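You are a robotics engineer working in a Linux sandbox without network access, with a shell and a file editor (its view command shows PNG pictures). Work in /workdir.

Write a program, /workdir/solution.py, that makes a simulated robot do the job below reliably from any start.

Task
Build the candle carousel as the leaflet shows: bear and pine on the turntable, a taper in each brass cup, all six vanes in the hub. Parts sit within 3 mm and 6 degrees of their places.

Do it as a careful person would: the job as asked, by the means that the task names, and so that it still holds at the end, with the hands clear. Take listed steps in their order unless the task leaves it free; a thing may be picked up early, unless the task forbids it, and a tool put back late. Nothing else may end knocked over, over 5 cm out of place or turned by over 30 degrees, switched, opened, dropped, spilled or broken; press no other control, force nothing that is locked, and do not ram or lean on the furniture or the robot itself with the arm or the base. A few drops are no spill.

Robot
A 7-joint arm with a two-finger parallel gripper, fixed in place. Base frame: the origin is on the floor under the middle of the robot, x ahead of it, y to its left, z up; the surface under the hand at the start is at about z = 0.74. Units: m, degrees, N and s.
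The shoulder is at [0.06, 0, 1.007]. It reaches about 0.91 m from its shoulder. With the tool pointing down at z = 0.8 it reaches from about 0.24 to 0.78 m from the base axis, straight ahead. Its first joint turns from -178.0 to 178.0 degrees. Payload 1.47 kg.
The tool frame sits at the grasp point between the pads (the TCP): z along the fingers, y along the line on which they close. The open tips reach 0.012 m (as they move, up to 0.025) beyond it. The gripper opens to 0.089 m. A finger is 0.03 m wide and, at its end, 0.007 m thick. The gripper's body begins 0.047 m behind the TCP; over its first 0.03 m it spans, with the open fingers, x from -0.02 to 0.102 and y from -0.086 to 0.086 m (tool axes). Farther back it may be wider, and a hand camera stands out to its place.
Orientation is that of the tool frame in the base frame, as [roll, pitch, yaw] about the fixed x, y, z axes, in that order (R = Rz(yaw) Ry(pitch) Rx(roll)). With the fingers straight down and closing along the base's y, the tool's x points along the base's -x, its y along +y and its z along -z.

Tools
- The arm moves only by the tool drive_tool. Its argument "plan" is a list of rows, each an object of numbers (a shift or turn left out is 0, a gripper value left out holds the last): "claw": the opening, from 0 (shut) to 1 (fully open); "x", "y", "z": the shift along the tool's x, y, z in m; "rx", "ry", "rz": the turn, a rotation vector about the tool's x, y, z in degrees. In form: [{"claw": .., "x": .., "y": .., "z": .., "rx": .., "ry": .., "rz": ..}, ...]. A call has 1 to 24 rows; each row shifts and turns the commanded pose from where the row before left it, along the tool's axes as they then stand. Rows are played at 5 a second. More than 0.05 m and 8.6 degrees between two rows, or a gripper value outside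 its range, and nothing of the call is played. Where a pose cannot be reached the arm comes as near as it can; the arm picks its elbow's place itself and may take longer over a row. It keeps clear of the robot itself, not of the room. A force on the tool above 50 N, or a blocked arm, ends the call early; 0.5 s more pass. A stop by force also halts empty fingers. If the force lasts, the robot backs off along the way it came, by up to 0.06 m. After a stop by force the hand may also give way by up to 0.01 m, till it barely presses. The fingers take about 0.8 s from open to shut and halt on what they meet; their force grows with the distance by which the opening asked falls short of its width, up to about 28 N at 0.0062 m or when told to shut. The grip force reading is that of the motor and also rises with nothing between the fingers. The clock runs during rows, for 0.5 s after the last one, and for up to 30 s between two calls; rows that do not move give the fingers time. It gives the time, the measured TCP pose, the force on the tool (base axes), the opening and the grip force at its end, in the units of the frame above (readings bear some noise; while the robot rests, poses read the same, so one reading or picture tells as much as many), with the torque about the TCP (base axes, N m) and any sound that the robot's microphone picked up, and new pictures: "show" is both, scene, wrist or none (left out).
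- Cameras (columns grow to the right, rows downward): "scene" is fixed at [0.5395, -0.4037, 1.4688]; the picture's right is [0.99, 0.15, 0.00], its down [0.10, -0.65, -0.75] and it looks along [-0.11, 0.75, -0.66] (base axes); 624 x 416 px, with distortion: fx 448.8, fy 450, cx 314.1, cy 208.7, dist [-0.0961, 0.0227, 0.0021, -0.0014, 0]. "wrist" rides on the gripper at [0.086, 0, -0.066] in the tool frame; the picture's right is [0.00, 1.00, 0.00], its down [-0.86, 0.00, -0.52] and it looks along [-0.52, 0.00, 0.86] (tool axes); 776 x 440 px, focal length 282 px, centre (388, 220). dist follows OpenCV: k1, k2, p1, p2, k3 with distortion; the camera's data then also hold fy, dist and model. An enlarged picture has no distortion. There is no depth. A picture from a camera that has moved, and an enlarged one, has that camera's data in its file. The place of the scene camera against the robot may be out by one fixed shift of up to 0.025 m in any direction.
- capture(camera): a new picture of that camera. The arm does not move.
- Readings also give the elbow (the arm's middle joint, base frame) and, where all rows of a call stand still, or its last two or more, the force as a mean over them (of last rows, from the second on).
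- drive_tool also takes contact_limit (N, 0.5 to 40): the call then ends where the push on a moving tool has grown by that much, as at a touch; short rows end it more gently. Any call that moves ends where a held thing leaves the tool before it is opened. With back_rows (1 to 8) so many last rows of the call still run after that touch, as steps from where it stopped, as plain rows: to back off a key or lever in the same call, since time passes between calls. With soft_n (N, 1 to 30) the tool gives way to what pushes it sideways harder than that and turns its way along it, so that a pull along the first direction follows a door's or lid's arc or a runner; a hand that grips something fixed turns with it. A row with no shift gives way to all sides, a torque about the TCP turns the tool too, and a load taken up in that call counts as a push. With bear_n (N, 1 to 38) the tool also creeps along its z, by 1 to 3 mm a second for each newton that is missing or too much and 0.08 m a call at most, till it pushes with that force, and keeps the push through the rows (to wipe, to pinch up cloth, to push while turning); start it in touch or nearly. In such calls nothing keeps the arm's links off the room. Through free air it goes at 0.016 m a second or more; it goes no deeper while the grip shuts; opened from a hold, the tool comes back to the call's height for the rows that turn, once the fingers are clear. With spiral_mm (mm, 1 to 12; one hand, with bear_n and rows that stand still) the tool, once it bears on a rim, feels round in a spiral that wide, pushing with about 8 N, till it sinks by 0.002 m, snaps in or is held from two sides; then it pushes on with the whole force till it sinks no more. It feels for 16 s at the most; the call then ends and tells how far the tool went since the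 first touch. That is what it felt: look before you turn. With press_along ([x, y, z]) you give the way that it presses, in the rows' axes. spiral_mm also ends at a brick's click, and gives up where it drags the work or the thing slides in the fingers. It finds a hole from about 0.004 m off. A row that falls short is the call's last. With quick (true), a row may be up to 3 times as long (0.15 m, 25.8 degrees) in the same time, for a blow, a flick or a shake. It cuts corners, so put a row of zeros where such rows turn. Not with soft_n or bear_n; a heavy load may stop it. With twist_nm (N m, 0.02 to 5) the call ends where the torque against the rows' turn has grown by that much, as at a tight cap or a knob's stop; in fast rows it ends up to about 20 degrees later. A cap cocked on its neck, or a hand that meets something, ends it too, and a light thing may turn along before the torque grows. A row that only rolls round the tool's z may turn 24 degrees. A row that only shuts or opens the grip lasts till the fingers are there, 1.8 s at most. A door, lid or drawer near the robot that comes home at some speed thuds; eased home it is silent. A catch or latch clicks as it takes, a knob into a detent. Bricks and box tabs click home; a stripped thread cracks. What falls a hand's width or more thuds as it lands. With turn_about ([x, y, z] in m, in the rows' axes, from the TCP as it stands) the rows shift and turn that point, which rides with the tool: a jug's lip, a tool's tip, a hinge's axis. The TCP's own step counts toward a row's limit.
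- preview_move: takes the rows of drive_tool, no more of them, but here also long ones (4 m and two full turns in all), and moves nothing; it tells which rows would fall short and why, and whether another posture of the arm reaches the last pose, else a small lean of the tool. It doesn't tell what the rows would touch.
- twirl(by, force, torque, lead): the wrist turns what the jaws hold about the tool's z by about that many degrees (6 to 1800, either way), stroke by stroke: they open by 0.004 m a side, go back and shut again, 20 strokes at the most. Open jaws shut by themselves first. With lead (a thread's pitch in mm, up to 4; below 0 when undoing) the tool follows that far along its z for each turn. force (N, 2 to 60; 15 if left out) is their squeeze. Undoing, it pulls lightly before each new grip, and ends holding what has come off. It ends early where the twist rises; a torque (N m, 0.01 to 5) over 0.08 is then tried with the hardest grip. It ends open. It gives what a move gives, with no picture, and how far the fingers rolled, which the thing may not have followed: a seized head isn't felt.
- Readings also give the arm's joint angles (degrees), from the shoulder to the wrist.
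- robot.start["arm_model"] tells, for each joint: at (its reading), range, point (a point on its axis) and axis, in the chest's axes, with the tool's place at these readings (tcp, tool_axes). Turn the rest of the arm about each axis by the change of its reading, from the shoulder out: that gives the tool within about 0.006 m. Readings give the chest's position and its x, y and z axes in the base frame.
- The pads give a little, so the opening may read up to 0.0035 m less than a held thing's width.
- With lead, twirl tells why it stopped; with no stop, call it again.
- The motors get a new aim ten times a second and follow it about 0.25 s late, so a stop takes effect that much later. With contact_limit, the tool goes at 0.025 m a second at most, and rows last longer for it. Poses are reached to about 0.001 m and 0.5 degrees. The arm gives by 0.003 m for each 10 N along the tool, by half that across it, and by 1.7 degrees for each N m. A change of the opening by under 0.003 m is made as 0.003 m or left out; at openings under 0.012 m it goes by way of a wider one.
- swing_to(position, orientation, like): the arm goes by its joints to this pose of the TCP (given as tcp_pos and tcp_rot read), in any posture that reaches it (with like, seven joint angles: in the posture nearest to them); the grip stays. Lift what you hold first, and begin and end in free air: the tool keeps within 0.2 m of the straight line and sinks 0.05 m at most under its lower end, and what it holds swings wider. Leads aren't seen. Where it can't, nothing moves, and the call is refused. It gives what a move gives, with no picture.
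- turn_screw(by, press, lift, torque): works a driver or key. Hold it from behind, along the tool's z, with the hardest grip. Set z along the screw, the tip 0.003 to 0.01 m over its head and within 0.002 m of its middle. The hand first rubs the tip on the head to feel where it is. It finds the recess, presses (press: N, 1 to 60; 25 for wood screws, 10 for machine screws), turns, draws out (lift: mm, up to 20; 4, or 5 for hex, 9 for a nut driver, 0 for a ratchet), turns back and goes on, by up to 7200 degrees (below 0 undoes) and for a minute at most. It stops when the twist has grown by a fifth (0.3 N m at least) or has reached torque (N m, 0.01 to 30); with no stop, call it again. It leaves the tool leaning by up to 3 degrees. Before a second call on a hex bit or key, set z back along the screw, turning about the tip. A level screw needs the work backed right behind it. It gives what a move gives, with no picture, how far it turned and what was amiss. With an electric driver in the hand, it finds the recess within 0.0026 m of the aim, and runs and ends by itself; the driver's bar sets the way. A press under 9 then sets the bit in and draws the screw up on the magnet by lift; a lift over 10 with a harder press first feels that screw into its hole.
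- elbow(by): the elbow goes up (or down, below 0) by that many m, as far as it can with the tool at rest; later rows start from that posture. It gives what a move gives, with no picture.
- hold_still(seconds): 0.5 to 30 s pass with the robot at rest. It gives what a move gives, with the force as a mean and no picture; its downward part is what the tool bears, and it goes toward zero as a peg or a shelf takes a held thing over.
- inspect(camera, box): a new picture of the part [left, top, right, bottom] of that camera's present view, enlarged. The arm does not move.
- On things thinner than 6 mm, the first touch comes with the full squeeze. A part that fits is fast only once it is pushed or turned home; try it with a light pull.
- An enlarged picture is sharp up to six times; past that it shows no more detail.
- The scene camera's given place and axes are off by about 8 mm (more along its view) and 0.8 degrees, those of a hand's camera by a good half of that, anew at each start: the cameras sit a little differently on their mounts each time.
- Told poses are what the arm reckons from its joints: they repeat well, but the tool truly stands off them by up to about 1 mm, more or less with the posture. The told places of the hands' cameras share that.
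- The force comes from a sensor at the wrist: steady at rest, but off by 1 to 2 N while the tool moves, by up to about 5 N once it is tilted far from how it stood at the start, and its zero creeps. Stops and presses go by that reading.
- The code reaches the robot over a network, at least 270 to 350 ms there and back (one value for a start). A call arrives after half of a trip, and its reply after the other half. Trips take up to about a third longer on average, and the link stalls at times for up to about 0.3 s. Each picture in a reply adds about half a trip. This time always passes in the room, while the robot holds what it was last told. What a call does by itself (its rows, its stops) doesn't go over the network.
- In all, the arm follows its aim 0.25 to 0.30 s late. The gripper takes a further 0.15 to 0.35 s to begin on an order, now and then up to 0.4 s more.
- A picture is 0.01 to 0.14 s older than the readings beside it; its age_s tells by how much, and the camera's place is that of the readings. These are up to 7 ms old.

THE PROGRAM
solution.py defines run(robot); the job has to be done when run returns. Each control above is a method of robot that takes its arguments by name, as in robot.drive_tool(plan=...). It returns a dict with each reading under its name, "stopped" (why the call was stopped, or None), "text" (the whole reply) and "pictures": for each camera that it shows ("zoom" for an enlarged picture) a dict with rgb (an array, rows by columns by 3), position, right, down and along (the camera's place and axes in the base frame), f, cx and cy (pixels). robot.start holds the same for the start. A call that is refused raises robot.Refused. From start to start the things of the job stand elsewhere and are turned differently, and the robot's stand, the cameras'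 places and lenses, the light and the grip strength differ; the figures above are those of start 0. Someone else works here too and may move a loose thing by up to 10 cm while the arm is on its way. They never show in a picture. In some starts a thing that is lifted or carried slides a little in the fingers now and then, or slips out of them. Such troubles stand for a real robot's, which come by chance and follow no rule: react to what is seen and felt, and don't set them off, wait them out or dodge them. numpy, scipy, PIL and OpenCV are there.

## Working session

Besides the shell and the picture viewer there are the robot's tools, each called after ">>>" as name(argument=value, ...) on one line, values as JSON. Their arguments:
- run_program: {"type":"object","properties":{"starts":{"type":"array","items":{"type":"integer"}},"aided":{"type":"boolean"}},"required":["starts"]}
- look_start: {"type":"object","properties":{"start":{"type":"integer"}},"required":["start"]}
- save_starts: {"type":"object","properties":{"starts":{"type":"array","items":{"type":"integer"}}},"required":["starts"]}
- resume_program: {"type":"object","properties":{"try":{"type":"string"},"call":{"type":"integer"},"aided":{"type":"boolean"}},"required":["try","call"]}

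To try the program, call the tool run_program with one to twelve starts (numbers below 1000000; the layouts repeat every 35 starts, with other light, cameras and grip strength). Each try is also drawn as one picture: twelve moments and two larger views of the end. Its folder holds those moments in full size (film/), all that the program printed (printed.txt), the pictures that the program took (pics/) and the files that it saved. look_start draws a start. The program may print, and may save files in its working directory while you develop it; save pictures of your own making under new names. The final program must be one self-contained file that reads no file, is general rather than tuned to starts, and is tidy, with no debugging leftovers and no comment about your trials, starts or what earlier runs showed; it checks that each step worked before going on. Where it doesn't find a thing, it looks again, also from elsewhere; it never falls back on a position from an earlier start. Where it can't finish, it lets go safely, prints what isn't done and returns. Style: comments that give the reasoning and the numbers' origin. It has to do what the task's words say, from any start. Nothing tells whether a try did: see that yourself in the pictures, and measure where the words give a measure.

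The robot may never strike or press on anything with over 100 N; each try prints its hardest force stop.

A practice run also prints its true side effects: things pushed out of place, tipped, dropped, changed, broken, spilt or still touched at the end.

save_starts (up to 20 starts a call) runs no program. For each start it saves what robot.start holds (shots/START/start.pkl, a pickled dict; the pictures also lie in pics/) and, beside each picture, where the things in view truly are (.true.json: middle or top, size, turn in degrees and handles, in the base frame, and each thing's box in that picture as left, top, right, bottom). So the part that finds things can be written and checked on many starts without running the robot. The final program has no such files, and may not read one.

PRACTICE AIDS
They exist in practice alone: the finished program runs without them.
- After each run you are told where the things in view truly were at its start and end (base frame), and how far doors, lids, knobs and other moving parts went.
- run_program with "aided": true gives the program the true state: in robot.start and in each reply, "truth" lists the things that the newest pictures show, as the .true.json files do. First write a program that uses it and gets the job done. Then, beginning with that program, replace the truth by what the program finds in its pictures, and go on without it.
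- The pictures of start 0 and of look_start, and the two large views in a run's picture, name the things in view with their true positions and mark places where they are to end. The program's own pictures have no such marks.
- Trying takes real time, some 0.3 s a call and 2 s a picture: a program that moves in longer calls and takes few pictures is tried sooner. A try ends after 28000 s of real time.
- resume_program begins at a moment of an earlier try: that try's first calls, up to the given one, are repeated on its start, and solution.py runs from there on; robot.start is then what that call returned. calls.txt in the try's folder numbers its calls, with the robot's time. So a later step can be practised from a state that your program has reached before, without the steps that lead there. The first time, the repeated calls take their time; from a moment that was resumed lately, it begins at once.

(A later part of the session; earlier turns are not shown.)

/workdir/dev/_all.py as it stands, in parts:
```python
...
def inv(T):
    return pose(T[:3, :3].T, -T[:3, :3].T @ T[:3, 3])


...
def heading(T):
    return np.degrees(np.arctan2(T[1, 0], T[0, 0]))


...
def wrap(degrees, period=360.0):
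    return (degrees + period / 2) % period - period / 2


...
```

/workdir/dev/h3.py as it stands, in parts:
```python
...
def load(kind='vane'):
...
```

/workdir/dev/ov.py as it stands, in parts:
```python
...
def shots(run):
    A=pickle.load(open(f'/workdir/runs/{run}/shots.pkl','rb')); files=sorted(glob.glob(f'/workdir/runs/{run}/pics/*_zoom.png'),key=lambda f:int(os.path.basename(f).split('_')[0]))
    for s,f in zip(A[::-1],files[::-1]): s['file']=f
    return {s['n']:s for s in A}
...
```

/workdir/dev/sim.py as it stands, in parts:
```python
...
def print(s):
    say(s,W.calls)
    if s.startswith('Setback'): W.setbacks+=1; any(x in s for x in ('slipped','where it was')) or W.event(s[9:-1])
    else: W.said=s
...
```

```bash
cd /workdir; cat src/80_lookout.py; sed -n 1,175p src/60_scene.py
```

```text
# ---------------------------------------------------------------------------
# Looking about with the hand camera
# ---------------------------------------------------------------------------

# The survey goes out and back, high enough to pass over the leaflet. For each sweep: the
# camera's distance from the shoulder, the tilt of the fingers, and the azimuths.
SURVEY_HEIGHT = 1.19
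SWEEPS = ((0.57, 15, (100, 60, 25, -10, -50)), (0.72, 35, (-35, 0, 30, 60, 95)))
# Spreads of a held part's pose about the fingertips: level, across the pads and down. The pads centre
# it, its weight may draw it down or turn it a little, and only a knock shifts it far.
IN_HAND, KNOCKED = (1, 0.3, 2, 3, 4, 1), (6, 1, 6, 5, 15, 5)


class Lookout:
    def __init__(self, robot, planner):
        self.robot, self.planner, self.arm, self.scene = robot, planner, planner.arm, planner.scene
        self.lens, self.surveys, self.gauge_views = Lens(), 0, []
        self.first = View(robot.start["pictures"]["wrist"], self.arm.opening, self.lens)
        self.expected_hold = None

    def picture(self, points=None):
        """A picture of the whole view, or enlarged about the points (sharp up to six times)."""
        size = self.first.size
        low, high = 0 * size, size
        if points is not None:
            pixels = self.first.project(apply(self.first.tool @ inv(self.arm.pose), points))[0]
            low, high = np.clip([pixels.min(0), pixels.max(0)], 0, size)
        half = size / 2 * np.clip(1.2 * ((high - low) / size).max(), 1 / 6, 1)
        middle = np.clip((low + high) / 2, half, size - half)
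        box = np.r_[middle - half, middle + half].round().astype(int).tolist()
        reply = self.robot.inspect(camera="wrist", box=box)
        view = View(reply["pictures"]["zoom"], self.arm.opening, self.lens)
        self.arm.correct(view.tool)
        if self.arm.load:
            view.own.append(self.arm.load.body)
        return view

    def close_ups(self, things, count, distance, earlier=(), watch=False, turned=False):
        """Add pictures of the things from new sides; with watch, a whole view goes with each."""
        views, points = list(earlier), np.vstack([thing.cloud for thing in things])
        for _ in range(count):
            self.planner.travel(self.planner.view_point(points, things, distance, views, turned))
            if watch:
                views.append(self.picture())
                self.watch(views[-1])
            views.append(self.picture(points))
        return views

    def watch(self, view):
        """Make sure that nothing in a whole view has been moved. An alarm that a survey has since
        shown to be false is not raised again."""
        for thing in self.scene.things:
            if (thing.parent is None and not self.scene.in_doubt(thing.kind, thing.pose)
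                    and self.scene.left_its_place(thing, view)
                    and (thing.kind is LEAFLET or self.scene.refit(thing, [view]).support < FOUND)):
                self.scene.doubted.append((thing.kind, thing.pose))
                raise Setback(f"a {thing.kind.name} is no longer where it was")

    def overview(self):
        """Pictures of the whole table, each time from other places, and the carousel in them."""
        views, space = [], Space(self.scene).swept
        for reach, tilt, azimuths in SWEEPS:
            for azimuth in np.add(azimuths, (0, -12, 8)[self.surveys % 3]):
                tool = pointing_down(0, tilt)
                tool = (shift(*self.planner.chain.shoulder[:2], SURVEY_HEIGHT) @ rot("z", azimuth)
                        @ shift(*((reach, 0, 0) - (tool @ MOUNT)[:3, 3])) @ tool)
                joints, room = self.planner.chain.inverse(tool)
                if room[0] > 1 and self.planner.room_at(space, joints)[0] > 0.035:
                    self.planner.travel(tool)
                    views.append(self.picture())
        self.surveys += 1
        if not views:
            raise Setback("there is no place to look from")
        if not self.gauge_views:
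            self.lens.learn_hue(views)
            self.scene.outline = whole_table(views).table_outline()
        if not self.scene.find_base(whole_table(views)):
            raise Setback("the base is not to be seen")
        if self.gauge_views:
            self.audit()
        else:
            self.calibrate(views)
        return views

    def calibrate(self, distant):
        """Find the camera's true seat from the base, which is large and of known size."""
        base = self.scene.one(BASE)
        if not self.scene.all(LEAFLET):
            self.scene.search(LEAFLET, whole_table(distant), USUAL)
        # What else stands on the table is not known yet, so the hand keeps above the turntable's top.
        around = np.mgrid[-0.3:0.3:0.02, -0.3:0.3:0.02].reshape(2, -1).T
        self.scene.strangers = level(base.centre[:2] + around, TABLE + 0.13)
        near = self.close_ups([base], 4, 0.28, turned=True)
        for _ in range(2):
            base.put(calibrate(self.lens, BASE.shape, base.pose, near + distant))
            found = best_fit(BASE, base.pose, near, [])
            base.put(found.pose)
        if found.support < 0.5:
            self.lens.correction = np.eye(4)
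            self.scene.things.remove(base)
            raise Setback("the pictures of the base do not agree")
        self.gauge_views = near

    def calibrate_near(self):
        """From afar, a shift of the camera looks like a turn; close looks tell them apart."""
        base = self.scene.one(BASE)
        near = self.close_ups([base], 3, 0.13, turned=True)
        poses = [base.pose, fit(BASE.shape, base.pose, near, others=self.scene.bodies(base)).pose]
        # The earlier pictures only count if the base has not been moved since.
        views = near + self.gauge_views * bool(gap(*poses)[0] < 1.5 * MM)
        base.put(calibrate(self.lens, BASE.shape, poses[1], views, self.scene.bodies(base), NEARBY))

    def survey(self):
        """Find everything anew; what does not show from above is searched for from close by."""
        scene, first, top = self.scene, not self.gauge_views, whole_table(self.overview())
        scene.take_stock(top)
        scene.find_strangers(top)
        if first:
            self.calibrate_near()
        for points, things in scene.hiding_places(self.arm.slips):
            if not scene.missing():
                break
            views = []
            for _ in range(3):
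                self.planner.travel(self.planner.view_point(points, things, 0.28, views))
                views.append(self.picture(np.vstack([points + step for step in level(circle(0.05, 4), 0)])))
            efforts = (USUAL, ON_WOOD, FALLEN) + (() if first else (ASKEW,))
            scene.search_all(TopView(views, points.mean(0), 0.2), efforts)
            scene.find_strangers(top)

    def study(self, thing):
        """Measure a thing and its neighbours from close by; gives the pictures."""
        scene, views = self.scene, self.close_ups([thing], 2, 0.19, watch=not thing.parent)
        if thing.parent:
            scene.refit(thing.parent, views)
        found = scene.refit(thing, views)
        if found.support < SURE:
            views = self.close_ups([thing], 1, 0.19, views)
            found = scene.refit(thing, views)
        if thing.parent:
            if scene.in_its_seat(thing, found, views, 0.45):
                return views
            scene.loosen(thing)
        if found.support < SURE:
            found = scene.reconsider(thing, found, TopView(views, thing.centre, 0.13))
        if thing not in scene.things:
            scene.doubted.append((thing.kind, thing.pose))
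            raise Setback(f"the {thing.kind.name} is not where it was")
        thing.turn_least(right_way_round(thing.kind, found, views, scene.bodies(thing)).pose)
        for other in scene.things:
            if (other is not thing and not other.parent and other.kind is not LEAFLET
                    and np.linalg.norm(other.centre - thing.centre) < other.kind.shape.radius + 0.08):
                scene.refit(other, views)
        scene.adopt()
        return views

    def confirm(self, thing, views):
        """Refit the thing. The newest picture must bear it out; earlier ones only add depth."""
        self.scene.refit(thing, views)
        newest = fit(thing.kind.shape, thing.pose, views[-1:], UNMOVED, NEARBY[2:], self.scene.bodies(thing))
        if thing.kind in PLAY and thing.parent and newest.seen < GLIMPSE:
            # The hand hides it; it stands as it did if the base and all that rides on it do.
            return (self.confirm(self.scene.one(BASE), views)
                    and all(self.scene.looks_right(rider, views) > 0.4 for rider in self.scene.children(thing)))
        if newest.support < FOUND and len(views) > 1:
            del views[:-1]
            newest = self.scene.refit(thing, views)
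        return newest.support > FOUND

    def check_hold(self, view):
        """Measure how the part sits in the fingers."""
        part, tool, others = self.arm.load, self.arm.pose, self.scene.bodies()
        shape, expected = part.kind.shape, tool @ self.expected_hold
        tips = tool @ shift(z=fingertip(self.arm.opening) - 5 * MM)
        plumb = tips @ rot("y", np.degrees(np.arctan2(-tool[2, 0], -tool[2, 2])))
        del view.own[1:]
        # A vane's shank may have stayed on its corners, or have come flat since.
        fits = [fit(shape, expected @ rolled(roll), [view], IN_HAND, FROM_AFAR[1:], others, plumb)
                for roll in (fan(0, 8) if part.kind is VANE else [0])]
        found = max(fits, key=lambda other: merit(other) + 0.04 * (other is fits[0]))
        if found.seen < 0.08:
            found = Fit(expected, 1.0, 0.0)  # too little shows to know better
        # A slide down is mostly along the line of sight, where a fit needs a start near the truth.
        slid = fit(shape, shift(z=-4 * MM) @ expected, [view], IN_HAND, FROM_AFAR[1:], others, plumb)
        if merit(slid) > found.support + 0.1:
            found, self.expected_hold = slid, inv(tool) @ slid.pose
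        if found.support < FOUND:
            knocked = max((fit(shape, tips @ rot("y", pivoted) @ inv(tips) @ expected, [view], KNOCKED,
                               FROM_AFAR, others, plumb) for pivoted in fan(0, 12, 24)), key=merit)
            # With more freedom a fit always gains a little, so it has to gain clearly.
            if knocked.support > found.support + 0.2:
                found, self.expected_hold = knocked, inv(tool) @ knocked.pose
        if found.support < FOUND / 2:
            self.arm.wait()
            raise Setback(f"the {part.kind.name} does not sit in the fingers as it should")
        part.put(found.pose)
        view.own.append(part.body)

    def came_along(self, thing, view, motion):
        """Whether the picture shows the thing moved by the hand's motion rather than left behind."""
        left, moved = (merit(fit(thing.kind.shape, T, [view], IN_SEAT, FROM_AFAR[1:]))
                       for T in (thing.pose, motion @ thing.pose))
        return moved > max(left + 0.15, FOUND)

    def find_carousel(self, carrier):
        """Find the carousel again from above it, with a part in the hand. If the hand hides the carrier
        of that part's seat, it is measured from the side."""
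        base, view = self.scene.one(BASE), self.picture()
        self.check_hold(view)
        if self.scene.refit(base, [view]).support < 0.5:
            self.scene.find_base(TopView([view], base.centre, 0.25))
            if self.scene.refit(base, [view]).support < 0.5:
                self.overview()
                return
        seen = {thing: self.scene.refit(thing, [view]).seen
                for thing in self.scene.family(base) if thing.kind in PLAY}
        if seen.get(carrier, 1) < GLIMPSE:
            views = self.close_ups([carrier], 2, 0.2)
            for thing in (base, *seen):
                self.scene.refit(thing, views)

    def audit(self):
        """Look at the carousel from three sides; a part that is not in its seat is loose again."""
        base, *parts = self.scene.family(self.scene.one(BASE))
        views = self.close_ups([base, *parts], 3, 0.33)
        if self.scene.refit(base, views).support < FOUND:
            raise Setback("the base is not where it was")
        for part in parts:
            if part.parent and not self.scene.in_its_seat(part, self.scene.refit(part, views), views, 0.7):
                self.study(part)


def whole_table(views):
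    """A top view of all that the arm can reach in front of it and to its sides."""
    return TopView(views, (0.4, 0.1), 0.95)


# ---------------------------------------------------------------------------
# What stands where
# ---------------------------------------------------------------------------

# The share of its edges that the pictures bear out: about a quarter for a wrong pose, a half for
# a small dark thing from afar, three quarters from close by.
FOUND, SURE = 0.4, 0.65
# With less than this share of its edges in sight, a thing that spins freely cannot be placed.
GLIMPSE = 0.35
# How a thing is searched for: by colour as it usually stands, by its edges where it lies on
# something of its own colour, on any of its sides, and leaning any way.
USUAL, ON_WOOD, FALLEN, ASKEW = range(4)
# The play of the carousel's bearings, as spreads about the seat; both spin freely.
PLAY = {TURNTABLE: (0.8, 0.8, 0.8, 0.8, 0.8, 15), HUB: (1.5, 1.5, 0.8, 2, 2, 15)}
# How far a part may be from its place, as the task gives it. A vane whose peg is home sits as
# well as it can; it droops by 4 degrees in its socket, and as much again on a tipped hub.
TOLERANCE, DROOP = (3 * MM, 6), (3 * MM, 14)


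class Thing:
    """Something on the table. Once built in or held, it has a parent and rides on it."""

    def __init__(self, kind, T):
        self.kind, self.local = kind, T
        self.parent, self.seat, self.firm = None, None, False

    @property
    def pose(self):
        return self.local if self.parent is None else self.parent.pose @ self.local

    def put(self, T):
        self.local = T if self.parent is None else inv(self.parent.pose) @ T

    def turn_least(self, T):
        """Go to T, or to the twin of it that is turned least from the present pose."""
        spin = heading(inv(self.pose) @ T)
        self.put(T @ rot("z", (wrap(spin, self.kind.period) if self.kind.period else 0) - spin))

    def attach(self, parent, seat=None):
        T = self.pose
        self.parent, self.seat = parent, seat
        self.put(T)

    @property
    def body(self):
        return self.kind.shape, self.pose

    @property
    def cloud(self):
        return apply(self.pose, self.kind.shape.cloud)

    @property
    def corners(self):
        return apply(self.pose, self.kind.shape.corners)

    @property
    def centre(self):
        return apply(self.pose, self.kind.shape.centre)

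    @property
    def standing(self):
        return lean(self.pose) < 3 and abs(self.pose[2, 3] - TABLE) < 2.5 * MM

    def misfit(self, place):
        """Distance and angle from a place; the spin of a part on a round seat does not count."""
        change = inv(place) @ self.pose
        spin = wrap(heading(change), self.kind.period) if self.kind in (BEAR, PINE, VANE) else 0
        return np.linalg.norm(change[:3, 3]), np.hypot(lean(change), spin)

    def sits_in(self, parent, seat):
        limits = DROOP if self.kind is VANE else TOLERANCE
        return bool(np.all(np.less(self.misfit(parent.pose @ seat), limits)))


def tipping(sockets):
    """How the hub leans with vanes in these sockets. A vane's weight acts 67 mm out and the hub
    weighs about two and a half vanes; once that turns it over the 13 mm rim of the collar, it
    leans as far as the spigot lets it."""
    pull = sum((socket[:3, 0] for socket in sockets), np.zeros(3))
    if 67 * np.linalg.norm(pull) < 13 * (2.5 + len(sockets)):
        return np.eye(4)
    towards = rot("z", np.degrees(np.arctan2(pull[1], pull[0])))
    return towards @ shift(12.5 * MM) @ rot("y", 4.5) @ shift(-13 * MM) @ inv(towards)


def share_shown(view, shape, T, others=()):
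    probes = apply(T, some(shape.cloud, 30))
    return (view.shows(probes) & ~view.hidden(probes, others)).mean()


def telling_views(views, shape, T, most=5):
    """The views that show the most of the shape, and show it largest."""
    def worth(view):
        distance = np.linalg.norm(view.camera[:3, 3] - apply(T, shape.centre))
        return share_shown(view, shape, T) ** 2 * view.f / distance
    return sorted(views, key=worth, reverse=True)[:most]


def colour_share(views, shape, T, others):
    """The share of a shape's visible points that have its colours; a half if none shows."""
    index, matches = some(np.arange(len(shape.core)), 80), [np.full(10, 0.5)]
    probes = apply(T, shape.core[index])
    for view in views:
        seen = view.shows(probes) & ~view.hidden(probes, others)
        rgb = view.rgb[tuple(view.project(probes[seen])[0][:, ::-1].round().astype(int).T)]
        colours = shape.cloud_colours[index[seen]]
        # In the shade a dark part loses its hue, but it shows less red than the table, and wood more.
        dark = (hues(rgb) - view.lens.table_hue) @ (1, 0, 1) < 0
        matches.append(np.where(np.isin(colours, DARK), dark, view.lens.likeness(rgb, colours)))
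    return np.concatenate(matches).mean()


def merit(found):
    return found.support * min(found.seen / 0.5, 1)


def best_fit(kind, T, views, others, sigma=STANDING, enough=1.0):
    """Fit from T and from the poses that could be mistaken for it, till one is good enough."""
    views, best = telling_views(views, kind.shape, T), Fit(T, 0.0, 0.0)
    for doubt in kind.doubts:
        best = max(best, fit(kind.shape, T @ doubt, views, sigma, others=others), key=merit)
        if best.support > (min(enough, 0.75) if kind is VANE else enough):
            break
    return right_way_round(kind, best, views, others)


def right_way_round(kind, found, views, others):
    """Turned over, a vane looks the same but for its peg, and a lying taper but for its point.
    Gives the fit in which that is borne out."""
    def sunk(T):
        """Whether the peg lies in the table or in anything else that has no hole for it there."""
        tip = apply(T, VANE.nose[None] * 0.8)
        return tip[0, 2] < TABLE - MM or any(
            shape.clearance(apply(inv(other), tip))[0] < -MM
            and all(gap(other @ hole, T)[0] > 6 * MM for hole in SLOTS + SOCKETS) for shape, other in others)

    def worth(rival):
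        sign = -0.1 * sunk(rival.pose) if kind is VANE else 0.2 * colour_share(views, POINT, rival.pose, others)
        return merit(rival) + sign + 0.01 * (rival is found)

    if kind is not VANE and (kind is not TAPER or lean(found.pose) < 15):
        return found
    twin = found.pose @ (rolled(180) if kind is VANE else END_FOR_END)
    return max(found, fit(kind.shape, twin, views, IN_SEAT, NEARBY, others), key=worth)


class Scene:
    def __init__(self):
        self.things, self.outline, self.strangers = [], None, np.zeros((0, 3))
        self.doubted = []  # (kind, pose) that a close look did not bear out
        self.hunches = {}  # for each kind, the best find that was too weak to count

    def all(self, kind):
        return [thing for thing in self.things if thing.kind is kind]

    def one(self, kind):
        return next(iter(self.all(kind)), None)

    def loose(self, kind):
        return [thing for thing in self.all(kind) if thing.parent is None]

    def children(self, parent):
        return [thing for thing in self.things if thing.parent is parent]

    def family(self, thing):
        """The thing and all that rides on it, parents first."""
        return [thing] + [kin for child in self.children(thing) for kin in self.family(child)]

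    def bodies(self, *but):
        return [thing.body for thing in self.things if thing not in but]

    def in_doubt(self, kind, T):
        return any(other is kind and alike(kind, T, place, 0.01, 20) for other, place in self.doubted)
```

```bash
cd /workdir; cat dev/acc.py; dev/py acc.py 020 021 022 023; cat dev/th.py; cat dev/lg.sh
```

```text
# acc.py batch.. : true end errors of the figures against the turntable (aided runs), and the program's own measure
from ov import *
for d in sorted(sum((glob.glob(f'/workdir/runs/{b}_*') for b in sys.argv[1:]),[])):
    A=pickle.load(open(d+'/shots.pkl','rb')); L=open(d+'/log.txt').read()
    if 'carousel is built' not in L: continue
    out=[]
    for name,per in (('bear',360),('pine',180)):
        E=[]
        for s in A:
            f=[t for t in s['truth'] if name in t['name']]; tt=[t for t in s['truth'] if 'turntable' in t['name']]
            if f and tt and any(n==name and p for n,T,p in s['things']):
                v=np.subtract(f[0]['centre'],tt[0]['centre']); ring=tt[0]['yaw']+180*(abs(wrap(np.degrees(np.arctan2(v[1],v[0]))-tt[0]['yaw']))>90)
                E.append(wrap(f[0]['yaw']-(ring-90),per))
        s=A[-1]; T={n:T for n,T,p in s['things']}; own=wrap(heading(inv(T['turntable'])@T[name])+90,180)
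        out.append(f"{name} {np.mean(E[:3]):4.1f} {np.mean(E[-12:]):4.1f} own {own:4.1f}")
    print(d.split('/')[-1].replace('_start',' '),' | '.join(out))
020 143 bear  1.0  0.0 own -0.1 | pine  2.0  1.0 own  1.3
020 144 bear -1.0  0.0 own -0.3 | pine  2.0  2.0 own  0.1
020 145 bear  1.0  1.0 own  0.4 | pine  0.0  0.0 own  0.3
020 146 bear -1.0 -1.0 own -1.2 | pine  1.0  1.0 own  0.5
020 147 bear  0.0  0.0 own  2.7 | pine  1.0  0.0 own  0.8
020 149 bear  0.0  0.0 own -1.3 | pine  3.0  2.0 own -0.4
020 163 bear -4.0 -3.0 own -1.5 | pine  1.0  1.0 own  0.1
020 165 bear  0.0  0.3 own  0.7 | pine  4.0  4.0 own  1.5
020 170 bear -1.0 -2.0 own -2.6 | pine  2.0  2.0 own  1.2
020 172 bear  0.0  0.0 own  0.6 | pine -2.0 -2.0 own -1.2
020 173 bear  0.0  0.0 own -0.4 | pine  1.0  1.0 own -0.2
021 177 bear -1.0 -1.0 own -0.1 | pine -1.0 -1.0 own -0.1
021 183 bear  2.0  2.0 own  2.6 | pine -1.0 -1.0 own -1.4
021 189 bear  0.0  0.0 own -0.9 | pine  0.0  0.0 own -1.8
021 190 bear -2.0 -2.0 own -3.0 | pine  2.0  2.0 own  1.3
021 191 bear -1.0 -1.0 own -0.7 | pine  1.0  2.0 own  2.4
021 193 bear -1.0 -2.0 own -1.9 | pine  4.0  4.0 own  4.4
022 194 bear  0.0 -1.0 own  0.4 | pine -2.0 -2.0 own -1.0
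022 195 bear  0.0  0.0 own -0.2 | pine  2.0  2.0 own  2.0
022 196 bear  0.0  1.0 own  0.3 | pine  0.0  0.0 own  0.4
022 199 bear  0.0  0.0 own  0.5 | pine  1.0  1.0 own  0.8
022 201 bear  0.0  0.0 own  0.1 | pine  1.0  0.0 own  1.0
022 202 bear  0.0  0.0 own  1.2 | pine  2.0  1.0 own  0.7
022 206 bear -1.0 -1.0 own -0.8 | pine -1.0 -1.0 own  0.1
022 209 bear -1.0 -1.0 own -0.3 | pine -1.0 -1.0 own -1.6
022 211 bear  1.0  1.0 own  0.3 | pine -1.0 -2.0 own -1.7
023 215 bear  1.0  0.0 own  0.2 | pine -2.0 -2.0 own -1.0
023 222 bear  0.0  0.0 own  0.3 | pine  0.0  1.0 own  1.2
023 225 bear -1.0 -1.0 own -0.9 | pine  1.0  1.0 own  1.5
023 226 bear  0.0  0.0 own -0.1 | pine  0.0 -1.0 own  0.2
023 233 bear -1.0 -2.0 own -0.8 | pine  0.0  0.0 own -0.1
023 235 bear -1.0 -1.0 own -0.8 | pine  2.0  2.0 own  2.2
023 240 bear  0.0  0.0 own -0.8 | pine -1.0 -1.0 own -1.4
023 242 bear  0.0  0.0 own  1.1 | pine  0.0  0.0 own  0.2
023 243 bear  0.0  5.0 own  5.1 | pine  2.0  3.0 own  3.0
# th.py run name : changes in the truth of things over the pictures
import pickle,sys,numpy as np
A=pickle.load(open(f'/workdir/runs/{sys.argv[1]}/shots.pkl','rb')); seen=[]
for s in A:
    for t in s['truth']:
        if sys.argv[2] in t['name'] and not any(np.linalg.norm(np.subtract(t['centre'],c))<.004 for c in seen) and t['centre'][2]<.772:
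            seen.append(t['centre']); print(s['n'],t['name'],t['centre'],t['yaw'],t['tilt'])
#!/bin/sh
# lg.sh run from_regex to_regex : condensed log
grep -v '^      #' /workdir/runs/$1/log.txt | sed -n "/${2:-.}/,/${3:-ZZZZ}/p" | sed -e 's/  */ /g' -e 's/\[ /[/g' -e 's/ 0\.[0-9]s$//' -e 's/-0\.0\([],]\)/0\1/g' -e 's/\.0\([],]\)/\1/g' -e 's/vs expected//' -e 's/TRUTH/T/' -e 's/, /,/g' | cut -c1-${W:-150}
```

```bash
cd /workdir; dev/py - <<'EOF'
from ov import *
for run in ('023_start243','021_start193','020_start165','020_start163'):
    A=pickle.load(open(f'/workdir/runs/{run}/shots.pkl','rb'))
    print(run)
    for name,per in (('bear',360),('pine',180)):
        out=[];last=None
        for s in A:
            f=[t for t in s['truth'] if name in t['name']]; tt=[t for t in s['truth'] if 'turntable' in t['name']]
            if f and tt and any(n==name and p for n,T,p in s['things']):
                v=np.subtract(f[0]['centre'],tt[0]['centre']); ring=tt[0]['yaw']+180*(abs(wrap(np.degrees(np.arctan2(v[1],v[0]))-tt[0]['yaw']))>90)
                e=wrap(f[0]['yaw']-(ring-90),per)
                T={n:T for n,T,p in s['things']}; own=wrap(heading(inv(T['turntable'])@T[name])+90,180)
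                if last is None or abs(e-last[0])>1.5 or abs(own-last[1])>0.7: out.append(f"{s['n']}:{e:.0f}/{own:.1f}(tt{tt[0]['yaw']:.0f})"); last=(e,own)
        print(' ',name,' '.join(out))
EOF
sed -n 175,415p src/60_scene.py
```

```text
023_start243
  bear 118:0/-0.0(tt123) 465:5/0.6(tt121) 491:5/3.3(tt121) 551:5/4.3(tt121) 760:5/5.1(tt121)
  pine 181:2/-0.0(tt122) 185:2/1.0(tt122) 233:2/1.7(tt122) 760:3/3.0(tt121)
021_start193
  bear 126:-1/-0.0(tt134) 131:-1/-1.2(tt134) 236:-1/-1.9(tt134)
  pine 298:4/0.0(tt132) 303:4/1.3(tt132) 311:4/3.7(tt132)
020_start165
  bear 150:0/0.0(tt134)
  pine 185:4/0.0(tt130) 189:4/1.5(tt130)
020_start163
  bear 165:-4/-0.0(tt-49) 177:-4/-1.5(tt-49)
  pine 209:1/-0.0(tt-51)
        return any(other is kind and alike(kind, T, place, 0.01, 20) for other, place in self.doubted)

    def missing(self):
        return [kind for kind in KINDS if len(self.all(kind)) < kind.count]

    def undone(self):
        """The steps that lack parts, in the leaflet's order."""
        return [kind for kind in STEPS if len(self.all(kind)) - len(self.loose(kind)) < kind.count]

    def open_seats(self, kind):
        """(parent, seat) for the empty seats that the carousel so far offers this kind."""
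        carrier, seats = STEPS.get(kind, (None, ()))
        return [(parent, seat) for parent in self.all(carrier) for seat in seats
                if (carrier is BASE or parent.parent)
                and not any(child.seat is seat for child in self.children(parent))]

    def adopt(self):
        """Count the loose parts that sit in a proper seat as built in."""
        for kind in STEPS:
            for part in self.loose(kind):
                for parent, seat in self.open_seats(kind):
                    if part.sits_in(parent, seat):
                        part.attach(parent, seat)

    def host(self, part):
        """The thing in one of whose holes a loose part stands, in the kit or askew on the carousel."""
        for carrier, seats in (STORES.get(part.kind, (None, ())), STEPS[part.kind]):
            for thing, seat in itertools.product(self.all(carrier), seats):
                if gap(thing.pose @ seat, part.pose)[0] < 8 * MM:
                    return thing
        return None

    def loosen(self, thing):
        for kin in self.family(thing):
            kin.attach(None)

    def overlaps(self, kind, T, leeway=1):
        """Whether a thing at T would run through a known one or through the table."""
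        core = apply(T, some(kind.shape.core, 150))
        inside = core[:, 2] < TABLE - 2 * MM
        for shape, other in self.bodies():
            inside |= shape.clearance(apply(inv(other), core)) < 0
        # The solids have no holes, and a taper stands in its block with a fifth of its length.
        return inside.mean() > leeway * (0.35 if kind is TAPER else 0.2)

    def disc(self):
        """Points all over the disc in which vanes on the hub may spin."""
        return [apply(hub.pose @ spin @ SOCKETS[0], some(VANE.shape.cloud, 100))
                for hub in self.all(HUB) if hub.parent for spin in spins(10, 360)]

    def lying_on(self, thing):
        """The other loose parts that lie over this one."""
        cloud, covers = thing.cloud, []
        tree = cKDTree(cloud[:, :2])
        for other in self.things:
            if other is not thing and other.parent is None and other.kind in STEPS:
                distance, index = tree.query(other.cloud[:, :2])
                over = distance < 2 * MM
                if over.any() and np.median(other.cloud[over, 2] - cloud[index[over], 2]) > 0:
                    covers.append(other)
        return covers

    def left_its_place(self, thing, view):
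        """Whether the picture shows bare table where a quarter or more of the thing should be."""
        probes = apply(thing.pose, some(thing.kind.shape.core, 120))
        probes = probes[view.shows(probes) & ~view.hidden(probes, [])]
        if len(probes) < 50:
            return False
        # Bare for 3 mm around, so that a thin thing need not be placed exactly.
        pixels, depth = view.project(probes)
        bare = cv2.distanceTransform((view.colour_map("table") > 127).astype(np.uint8), cv2.DIST_L2, 3)
        return (bare[tuple(pixels[:, ::-1].round().astype(int).T)] > 3 * MM * view.f / depth).mean() > 0.25

    def refit(self, thing, views):
        """Bring a thing's pose up to date if the pictures bear it out; gives the fit."""
        kind, vanes = thing.kind, self.children(thing) * (thing.kind is HUB)
        if vanes:
            self.follow_vanes(thing, views)
        prior, others = thing.pose, self.bodies(thing)
        if thing.parent is None:
            sigma = STANDING if thing.standing else IN_SEAT if kind is TAPER and lean(prior) < 6 else FREE
            if thing.standing:
                prior = shift(*prior[:3, 3]) @ rot("z", heading(prior))
        else:
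            seat, sigma = thing.parent.pose @ thing.seat, PLAY.get(kind, IN_SEAT)
            if kind in PLAY:
                prior = seat @ rot("z", heading(inv(seat) @ prior)) @ tipping([vane.seat for vane in vanes])
        found = fit(kind.shape, prior, telling_views(views, kind.shape, prior), sigma, NEARBY, others)
        if kind in PLAY and thing.parent and found.seen < GLIMPSE:
            return found
        if found.support < SURE and (thing.parent is None or kind in PLAY) and not vanes:
            found = max(found, best_fit(kind, prior, views, others, sigma, SURE + 0.1),
                        key=lambda other: merit(other) + 0.04 * (other is found))
        if found.support > FOUND:
            thing.turn_least(found.pose)
        return found

    def follow_vanes(self, hub, views):
        """Spin the hub to where its vanes show, if they plainly are not where they were."""
        def suits(angle):
            T = hub.pose @ rot("z", angle)
            return np.mean([colour_share(views, VANE.shape, T @ vane.local, []) for vane in self.children(hub)])

        views = telling_views(views, HUB.shape, hub.pose, 3)
        if suits(0) < 0.75:
            # Three or six vanes suit several spins alike; the least is taken.
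            angle = max(range(-180, 180, 4), key=lambda angle: suits(angle) - abs(angle) / 4000)
            if suits(angle) > max(suits(0) + 0.12, 0.7):
                hub.put(hub.pose @ rot("z", angle))

    def looks_right(self, thing, views):
        """From 0 to 1, how well the pictures show the thing's colours in its place. This serves
        where its edges are lost in the shade."""
        return colour_share(views, *thing.body, self.bodies(thing))

    def in_its_seat(self, part, found, views, likeness):
        """Whether a built-in part sits as it should; failing a fit, whether it looks that much like it."""
        if found.support < FOUND and self.looks_right(part, views) < likeness:
            return False
        return part.sits_in(part.parent, part.seat)

    def find_base(self, top):
        """Nothing else is as large and red, so its colour finds it, whatever stands on it.
        Tells whether it did."""
        top.explain([])
        guesses = [base.pose for base in self.all(BASE)] + [T for _, T in top.search(BASE, self.outline, most=3)]
        found = max((best_fit(BASE, T, top.views, []) for T in guesses), key=merit, default=None)
        # The camera's seat is not yet known at the first look, which spoils the fit.
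        if not found or (self.all(BASE) and found.support < FOUND - 0.1):
            return False
        if not self.all(BASE):
            self.things.append(Thing(BASE, found.pose))
        self.one(BASE).turn_least(found.pose)
        return True

    def take_stock(self, top):
        """Keep the loose things that are still in their places, and search for the rest."""
        for thing in [thing for thing in self.things if not thing.parent and thing.kind is not BASE]:
            if thing.kind is LEAFLET or self.refit(thing, top.views).support < FOUND:
                self.things.remove(thing)
        self.hunches.clear()
        self.search_all(top, (USUAL, FALLEN))

    def find_strangers(self, top):
        """Mark what is not known. It may be as tall as a taper, or as a turntable perched on the pin."""
        top.explain(self.bodies())
        self.strangers = top.strangers(self.outline, 0.09 if self.all(TURNTABLE) else 0.2)

    def hiding_places(self, slips):
        """Where a part may lie unseen from above, as (points, things): at a hunch, under the last of
        these places where one slipped, at anything unknown, and on or beside the larger things."""
        places = [(apply(found.pose, kind.shape.cloud), []) for kind, found in self.hunches.items()
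                  if kind in self.missing() and found.support > FOUND - 0.1]
        places += [(level(circle(0.12, 12, slip[:2]), TABLE), []) for slip in slips[-1:]]
        unknown = self.strangers[self.strangers[:, 2] < TABLE + 0.025]
        unknown = unknown[np.linalg.norm(unknown[:, :2], axis=1) < RANGE]
        while len(unknown) and len(places) < 4:
            near = np.linalg.norm(unknown - unknown[0], axis=1) < 0.12
            places.append((unknown[near], []))
            unknown = unknown[~near]
        return places + [(thing.cloud, [thing]) for kind in (HOLDER, BASE, BLOCK, TURNTABLE)
                         for thing in self.loose(kind)]

    def search_all(self, top, efforts):
        for effort in efforts:
            for kind in self.missing():
                while kind in self.missing() and self.search(kind, top, effort):
                    self.adopt()

    def guesses(self, kind, top, effort):
        """Rough poses with the spreads of their priors: the seats for this kind in the kit and
        on the carousel, and then what the top view offers."""
        store, slots = STORES.get(kind, (None, ()))
        seats = [(thing, slot) for thing in self.all(store) for slot in slots] + self.open_seats(kind)
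        seats = [parent.pose @ seat @ spin for parent, seat in seats
                 for spin in (kind.doubts if kind in PLAY else [np.eye(4)])]
        rests = range(1 if effort == USUAL else len(kind.attitudes if effort == ASKEW else kind.rests))
        # A part may lie on the table, on a holder's plate, on the base or the block, or on the turntable.
        heights = MM * np.array([0, 12, 22, 34])
        heights = heights[:4 if effort != USUAL and kind in STEPS else 1 + (kind is VANE)]
        top.explain(self.bodies())
        finds = [T for _, T in top.search(kind, self.outline, rests, heights, 16, effort == ON_WOOD)
                 if not self.overlaps(kind, T, 2)]
        sigma = (FREE if kind is VANE or (effort != USUAL and kind in STEPS)
                 else ON_END if kind is TAPER else STANDING)
        return ([(T, IN_SEAT) for T in seats if not self.overlaps(kind, T)]
                + [(T, sigma) for T in finds[:kind.count - len(self.all(kind)) + 1 + len(rests) + effort]])

    def candidates(self, kind, top, effort):
        """Fits from all guesses, the best first."""
        fits = []
        for T, sigma in self.guesses(kind, top, effort):
            if kind is LEAFLET:
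                # Its print is full of false edges, and its colour alone places it well enough.
                return [Fit(T, 1.0, 1.0)]
            if sigma is IN_SEAT:
                fits.append(fit(kind.shape, T, telling_views(top.views, kind.shape, T), sigma,
                                NEARBY, self.bodies()))
            elif not any(found.support > SURE and alike(kind, T, found.pose, 0.02, 45)
                         for found in fits):
                fits.append(best_fit(kind, T, top.views, self.bodies(), sigma))
        return sorted((found for found in fits if self.credible(kind, found)), key=merit, reverse=True)

    def credible(self, kind, found):
        """The table's wooden rim has a part's colours, so a find there has to be sure, like one
        that a close look has already belied."""
        centre = apply(found.pose, kind.shape.centre)[:2]
        if found.seen < 0.7 or (kind in STEPS and np.linalg.norm(centre) > RANGE):
            return False
        on_rim = kind in STEPS and beyond(self.outline, centre) > 0
        return found.support > SURE or not (on_rim or self.in_doubt(kind, found.pose))

    def search(self, kind, top, effort):
        """Add what can be found of this kind. Tells whether there was anything."""
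        fits, before = self.candidates(kind, top, effort), len(self.things)
        # Pale wood has strong edges all over, so a vane has to do better than other things.
        # Doubtful finds wait until the sure ones have explained their part of the pictures.
        least = SURE if effort in (ON_WOOD, ASKEW) else FOUND + 0.12 * (kind is VANE or effort == FALLEN)
        least = max([least] + [found.support - 0.15 for found in fits])
        for found in fits:
            if kind not in self.missing() or self.overlaps(kind, found.pose):
                continue
            if found.support > least:
                self.things.append(Thing(kind, found.pose))
            else:
                self.hunches[kind] = max(self.hunches.get(kind, found), found, key=merit)
        return len(self.things) > before

    def reconsider(self, thing, found, top):
        """Search afresh for a thing whose fit is doubtful, and keep the best pose."""
        self.things.remove(thing)
        for effort, enough in ((FALLEN, SURE), (ON_WOOD, SURE), (ASKEW, FOUND + 0.1)):
            if found.support < enough:
                rivals = [rival for rival in self.candidates(thing.kind, top, effort)
                          if not self.overlaps(thing.kind, rival.pose)]
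                found = max([found, *rivals], key=merit)
        # From close by, a pale part shows more than half of its edges.
        if found.support > FOUND + 0.12 * (thing.kind in (VANE, TAPER)):
            thing.put(found.pose)
            self.things.append(thing)
        return found
```

```bash
cd /workdir; grep -n '#4[3-6][0-9]' runs/023_start243/log.txt | head -3;  grep -n '#465' runs/023_start243/log.txt; n=$(grep -n '#465' runs/023_start243/log.txt | head -1 | cut -d: -f1); sed -n "$((n-60)),$((n+6))p" runs/023_start243/log.txt | sed -e 's/  */ /g' | cut -c1-170
```

```text
758:      #430 inspect [91, 98, 692, 439]
762:      #431 drive t856.0 n3 [0.4201, 0.2305, 0.9691] [177.3, 1.9, 2.3] w0.008 F[0.9, 0.0, -0.3] q[35, -6, -2, 122, -2, 66, 32] ''
764:      #432 drive t859.5 n13 [0.42, 0.2297, 0.9524] [177.3, 1.8, 2.3] w0.008 F[0.2, 0.0, 2.5] q[35, -5, -2, 124, -2, 64, 32] ''
818:      #465 inspect [0, 0, 776, 440]
 #430 inspect [91, 98, 692, 439]
 hold vane s0.69 seen0.52 vs expected [0.1, -0.2, 0.1] [-0.9, -0.3, 0.1] TRUTH d[0.9 0.2 0.8] yaw 0 tilt 4/5
 refit hub s0.68 seen1.9/2 moved [-0.1 -0.1 0.1] 0.1deg misfit 1.4mm 4.3deg TRUTH d[0.6 0.3 0.1] yaw -0 tilt 4/5 0.1s
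 insert
 #431 drive t856.0 n3 [0.4201, 0.2305, 0.9691] [177.3, 1.9, 2.3] w0.008 F[0.9, 0.0, -0.3] q[35, -6, -2, 122, -2, 66, 32] ''
 settled [ 0. -0.2 -0.4] 0.4deg
 #432 drive t859.5 n13 [0.42, 0.2297, 0.9524] [177.3, 1.8, 2.3] w0.008 F[0.2, 0.0, 2.5] q[35, -5, -2, 124, -2, 64, 32] ''
 lowered: touched False short [0.4 0. 0.9]
 #433 drive t861.2 n2 [0.4202, 0.2292, 0.9514] [177.1, 1.8, 2.0] w0.016 F[0.9, 0.1, -0.1] q[35, -5, -2, 124, -2, 64, 32] ''
 #434 drive t863.5 n7 [0.4206, 0.2315, 1.0165] [177.1, 1.7, 2.0] w0.016 F[1.2, 0.0, -0.5] q[34, -7, -1, 116, -2, 74, 32] ''
 #435 inspect [175, 100, 602, 342]
 refit hub s0.71 seen0.9/1 moved [ 0.6 -0.1 -0.1] 4.5deg misfit 1.3mm 4.5deg TRUTH d[ 0.5 0.2 -0. ] yaw 0 tilt 5/5 0.0s
 refit vane s0.87 seen0.7/1 moved [-0.6 0.2 -0.1] 3.1deg misfit 0.7mm 3.1deg TRUTH d[-0.1 0.3 0. ] yaw -0 tilt 7/7 0.0s
 built 11s cpu
STEP vane t 863.5 call 435
 plan vane cost 1.8 1.7s grasp [20.0, -3.4, 30.1] [172.0, 0.0, -180.0] w9.4 seat [461.2, 212.7, 923.4] [0.1, -4.5, -58.0]
 plan vane cost 2.1 1.1s grasp [20.0, -3.4, 30.1] [172.0, 0.0, -180.0] w9.4 seat [461.2, 212.7, 923.4] [0.1, -4.5, -58.0]
 plan vane cost 1.6 1.0s grasp [14.0, 0.0, 30.3] [-180.0, 0.0, -180.0] w7.8 seat [461.2, 212.7, 923.4] [0.1, -4.5, -58.0]
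 plan vane cost 2.1 1.1s grasp [20.0, -3.4, 30.1] [172.0, 0.0, -180.0] w9.4 seat [461.2, 212.7, 923.4] [0.1, -4.5, -58.0]
 study vane [286.1, 400.1, 753.9] [-37.4, 7.4, 41.2]
 #436 swing t871.7 n0 [0.2575, 0.3986, 0.9853] [179.8, -9.9, 28.7] w0.016 F[1.1, 0.1, 0.1] q[64, -11, 2, 128, -7, 56, 41] ''
 #437 swing t874.0 n0 [0.2569, 0.3986, 0.8635] [179.8, -9.9, 28.7] w0.016 F[1.0, 0.4, 0.0] q[62, -1, 4, 139, -11, 35, 45] ''
 #438 inspect [0, 0, 776, 440]
 #439 inspect [188, 4, 571, 221]
 #440 swing t876.9 n0 [0.2567, 0.3987, 0.986] [179.7, -10.0, 28.8] w0.016 F[1.0, 0.1, -0.3] q[62, -11, 5, 128, -6, 56, 41] ''
 #441 swing t878.9 n0 [0.3482, 0.4484, 0.9851] [-179.9, 10.3, 28.7] w0.016 F[0.9, 0.4, -0.2] q[55, 19, 1, 88, 4, 82, 26] ''
 #442 swing t880.4 n0 [0.3482, 0.4484, 0.8475] [180.0, 10.2, 28.8] w0.016 F[1.2, 0.1, -0.1] q[54, 26, 2, 101, 4, 62, 24] ''
 #443 inspect [0, 0, 776, 440]
 #444 inspect [232, 134, 524, 300]
 refit vane s0.84 seen3.4/4 moved [ 1.3 -0.8 -1.6] 1.9deg TRUTH d[ 0.7 0.7 -0.2] yaw 0 tilt 40/39 0.1s
 refit vane holder s0.82 seen3.1/4 moved [ 1.5 -0.9 -0.3] 0.3deg TRUTH d[0.7 0. 0.3] yaw 0 tilt 0/0 0.1s
 plan vane cost 2.5 2.1s grasp [14.0, -3.4, 30.1] [172.0, 0.0, -180.0] w9.4 seat [461.2, 212.7, 923.4] [0.1, -4.5, -58.0]
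 take
 #445 drive t885.2 n2 [0.3483, 0.4483, 0.8477] [-180.0, 10.1, 28.7] w0.016 F[1.0, 0.1, -0.3] q[54, 26, 2, 101, 4, 62, 24] ''
 #446 swing t886.8 n0 [0.3488, 0.4484, 0.9898] [-179.9, 10.0, 28.7] w0.016 F[1.1, -0.1, -0.2] q[53, 19, 2, 87, 4, 82, 26] ''
 #447 swing t889.6 n0 [0.3071, 0.4441, 0.9813] [-169.8, 15.5, 128.3] w0.016 F[0.9, 0.0, -0.3] q[66, 21, -1, 86, -8, 89, -61] ''
 #448 swing t892.4 n0 [0.2774, 0.4438, 0.99] [-148.8, -7.4, -138.6] w0.016 F[0.4, 0.1, 0.0] q[73, 22, 3, 86, -23, 96, -146] ''
 #449 swing t894.0 n0 [0.2777, 0.4434, 0.8339] [-148.7, -7.5, -138.6] w0.016 F[0.7, 0.1, 0.0] q[72, 31, 2, 98, -24, 76, -138] ''
 #450 inspect [258, 173, 550, 338]
 refit vane s0.82 seen4.2/5 moved [-0.2 -0. -0.7] 0.6deg TRUTH d[ 0.5 0.6 -0.8] yaw 0 tilt 39/39 0.1s
 #451 drive t896.0 n2 [0.2775, 0.4428, 0.8142] [-149.2, -7.6, -138.6] w0.016 F[0.9, 0.1, -0.2] q[72, 32, 2, 99, -24, 74, -138] ''
 #452 drive t899.0 n10 [0.2892, 0.4221, 0.7755] [-149.2, -7.6, -138.6] w0.016 F[0.8, 0.2, -0.2] q[70, 34, 2, 104, -26, 67, -136] ''
 #453 drive t900.9 n2 [0.2893, 0.4224, 0.7763] [-149.1, -7.6, -138.6] w0.008 F[0.9, 0.4, 1.2] q[70, 34, 2, 104, -26, 67, -136] ''
 #454 drive t904.2 n12 [0.2892, 0.4228, 0.8288] [-149.2, -7.5, -138.6] w0.008 F[0.9, 0.2, -0.3] q[70, 28, 3, 103, -25, 73, -139] ''
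 #455 inspect [207, 219, 579, 429]
 hold vane s0.66 seen0.53 vs expected [0.2, 0.4, 0.3] [1.3, -0.2, -0.0] TRUTH d[ 0.5 -0.3 -0.1] yaw 1 tilt 33/34
 plan vane cost 0.2 0.1s grasp [14.0, -0.4, 30.1] [178.7, -0.2, 180.0] w8.0 seat [461.2, 212.7, 923.4] [0.1, -4.5, -58.0]
 approach
 #456 swing t906.9 n0 [0.2887, 0.4236, 1.054] [-149.5, -7.5, -138.5] w0.008 F[0.8, -0.1, -0.3] q[69, 18, 6, 81, -24, 104, -150] ''
 #457 swing t909.1 n0 [0.4704, 0.2077, 1.0527] [178.6, 4.3, 122.2] w0.008 F[1.0, 0.3, 0.0] q[29, -5, 0, 109, -4, 74, -92] ''
 #458 swing t910.5 n0 [0.4701, 0.2066, 1.0338] [178.6, 4.3, 122.0] w0.008 F[0.9, 0.3, 0.0] q[29, -5, 0, 112, -4, 71, -92] ''
PRINT CHAOS drops vane at [491.0, 173.0, 1010.0] r_base 68 inside 141 t 0 call 458
 #459 drive t912.2 n2 [0.47, 0.2068, 1.0338] [178.6, 4.3, 122.0] w0.016 F[0.7, 0.1, 0.3] q[29, -5, 0, 112, -4, 71, -92] ''
 #460 drive t913.9 n2 [0.47, 0.2068, 1.0338] [178.6, 4.3, 122.0] w0.0 F[0.7, 0.3, 0.4] q[29, -5, 0, 112, -4, 71, -92] ''
 #461 hold_ t915.3 n0 [0.47, 0.2068, 1.0338] [178.6, 4.3, 122.0] w0.0 F[0.6, 0.3, 0.1] q[29, -5, 0, 112, -4, 71, -92] ''
PRINT Setback: the vane slipped out of the fingers. t 915.3 call 461
 #462 swing t916.8 n0 [0.4622, 0.2026, 1.1003] [179.8, 0.1, 118.7] w0.0 F[1.0, 0.3, 0.0] q[28, -5, -1, 101, 0, 84, -92] ''
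 #463 drive t918.4 n2 [0.462, 0.2026, 1.1001] [179.9, 0.1, 118.7] w0.02 F[1.1, 0.4, 0.2] q[28, -5, -1, 101, 0, 84, -92] ''
SURVEY t 918.4
 #464 swing t921.6 n0 [0.2483, 0.4675, 1.104] [179.9, -14.8, 68.2] w0.02 F[0.9, 0.5, 0.3] q[65, -7, 3, 107, 0, 66, 0] ''
 #465 inspect [0, 0, 776, 440]
 #466 swing t924.0 n0 [0.4836, 0.2729, 1.1038] [-179.6, -14.9, 32.8] w0.02 F[0.8, 0.3, 0.1] q[33, -7, 0, 107, 0, 65, 0] ''
 #467 inspect [0, 0, 776, 440]
 #468 swing t927.2 n0 [0.5629, -0.016, 1.1037] [179.9, -14.8, -1.8] w0.02 F[0.8, 0.3, 0.3] q[-1, -7, -1, 107, 0, 66, 0] ''
 #469 inspect [0, 0, 776, 440]
 #470 swing t930.4 n0 [0.4351, -0.336, 1.1039] [179.8, -14.9, -42.0] w0.02 F[0.8, 0.3, -0.1] q[-40, -7, -1, 107, 0, 65, 0] ''
 #471 inspect [0, 0, 776, 440]
```

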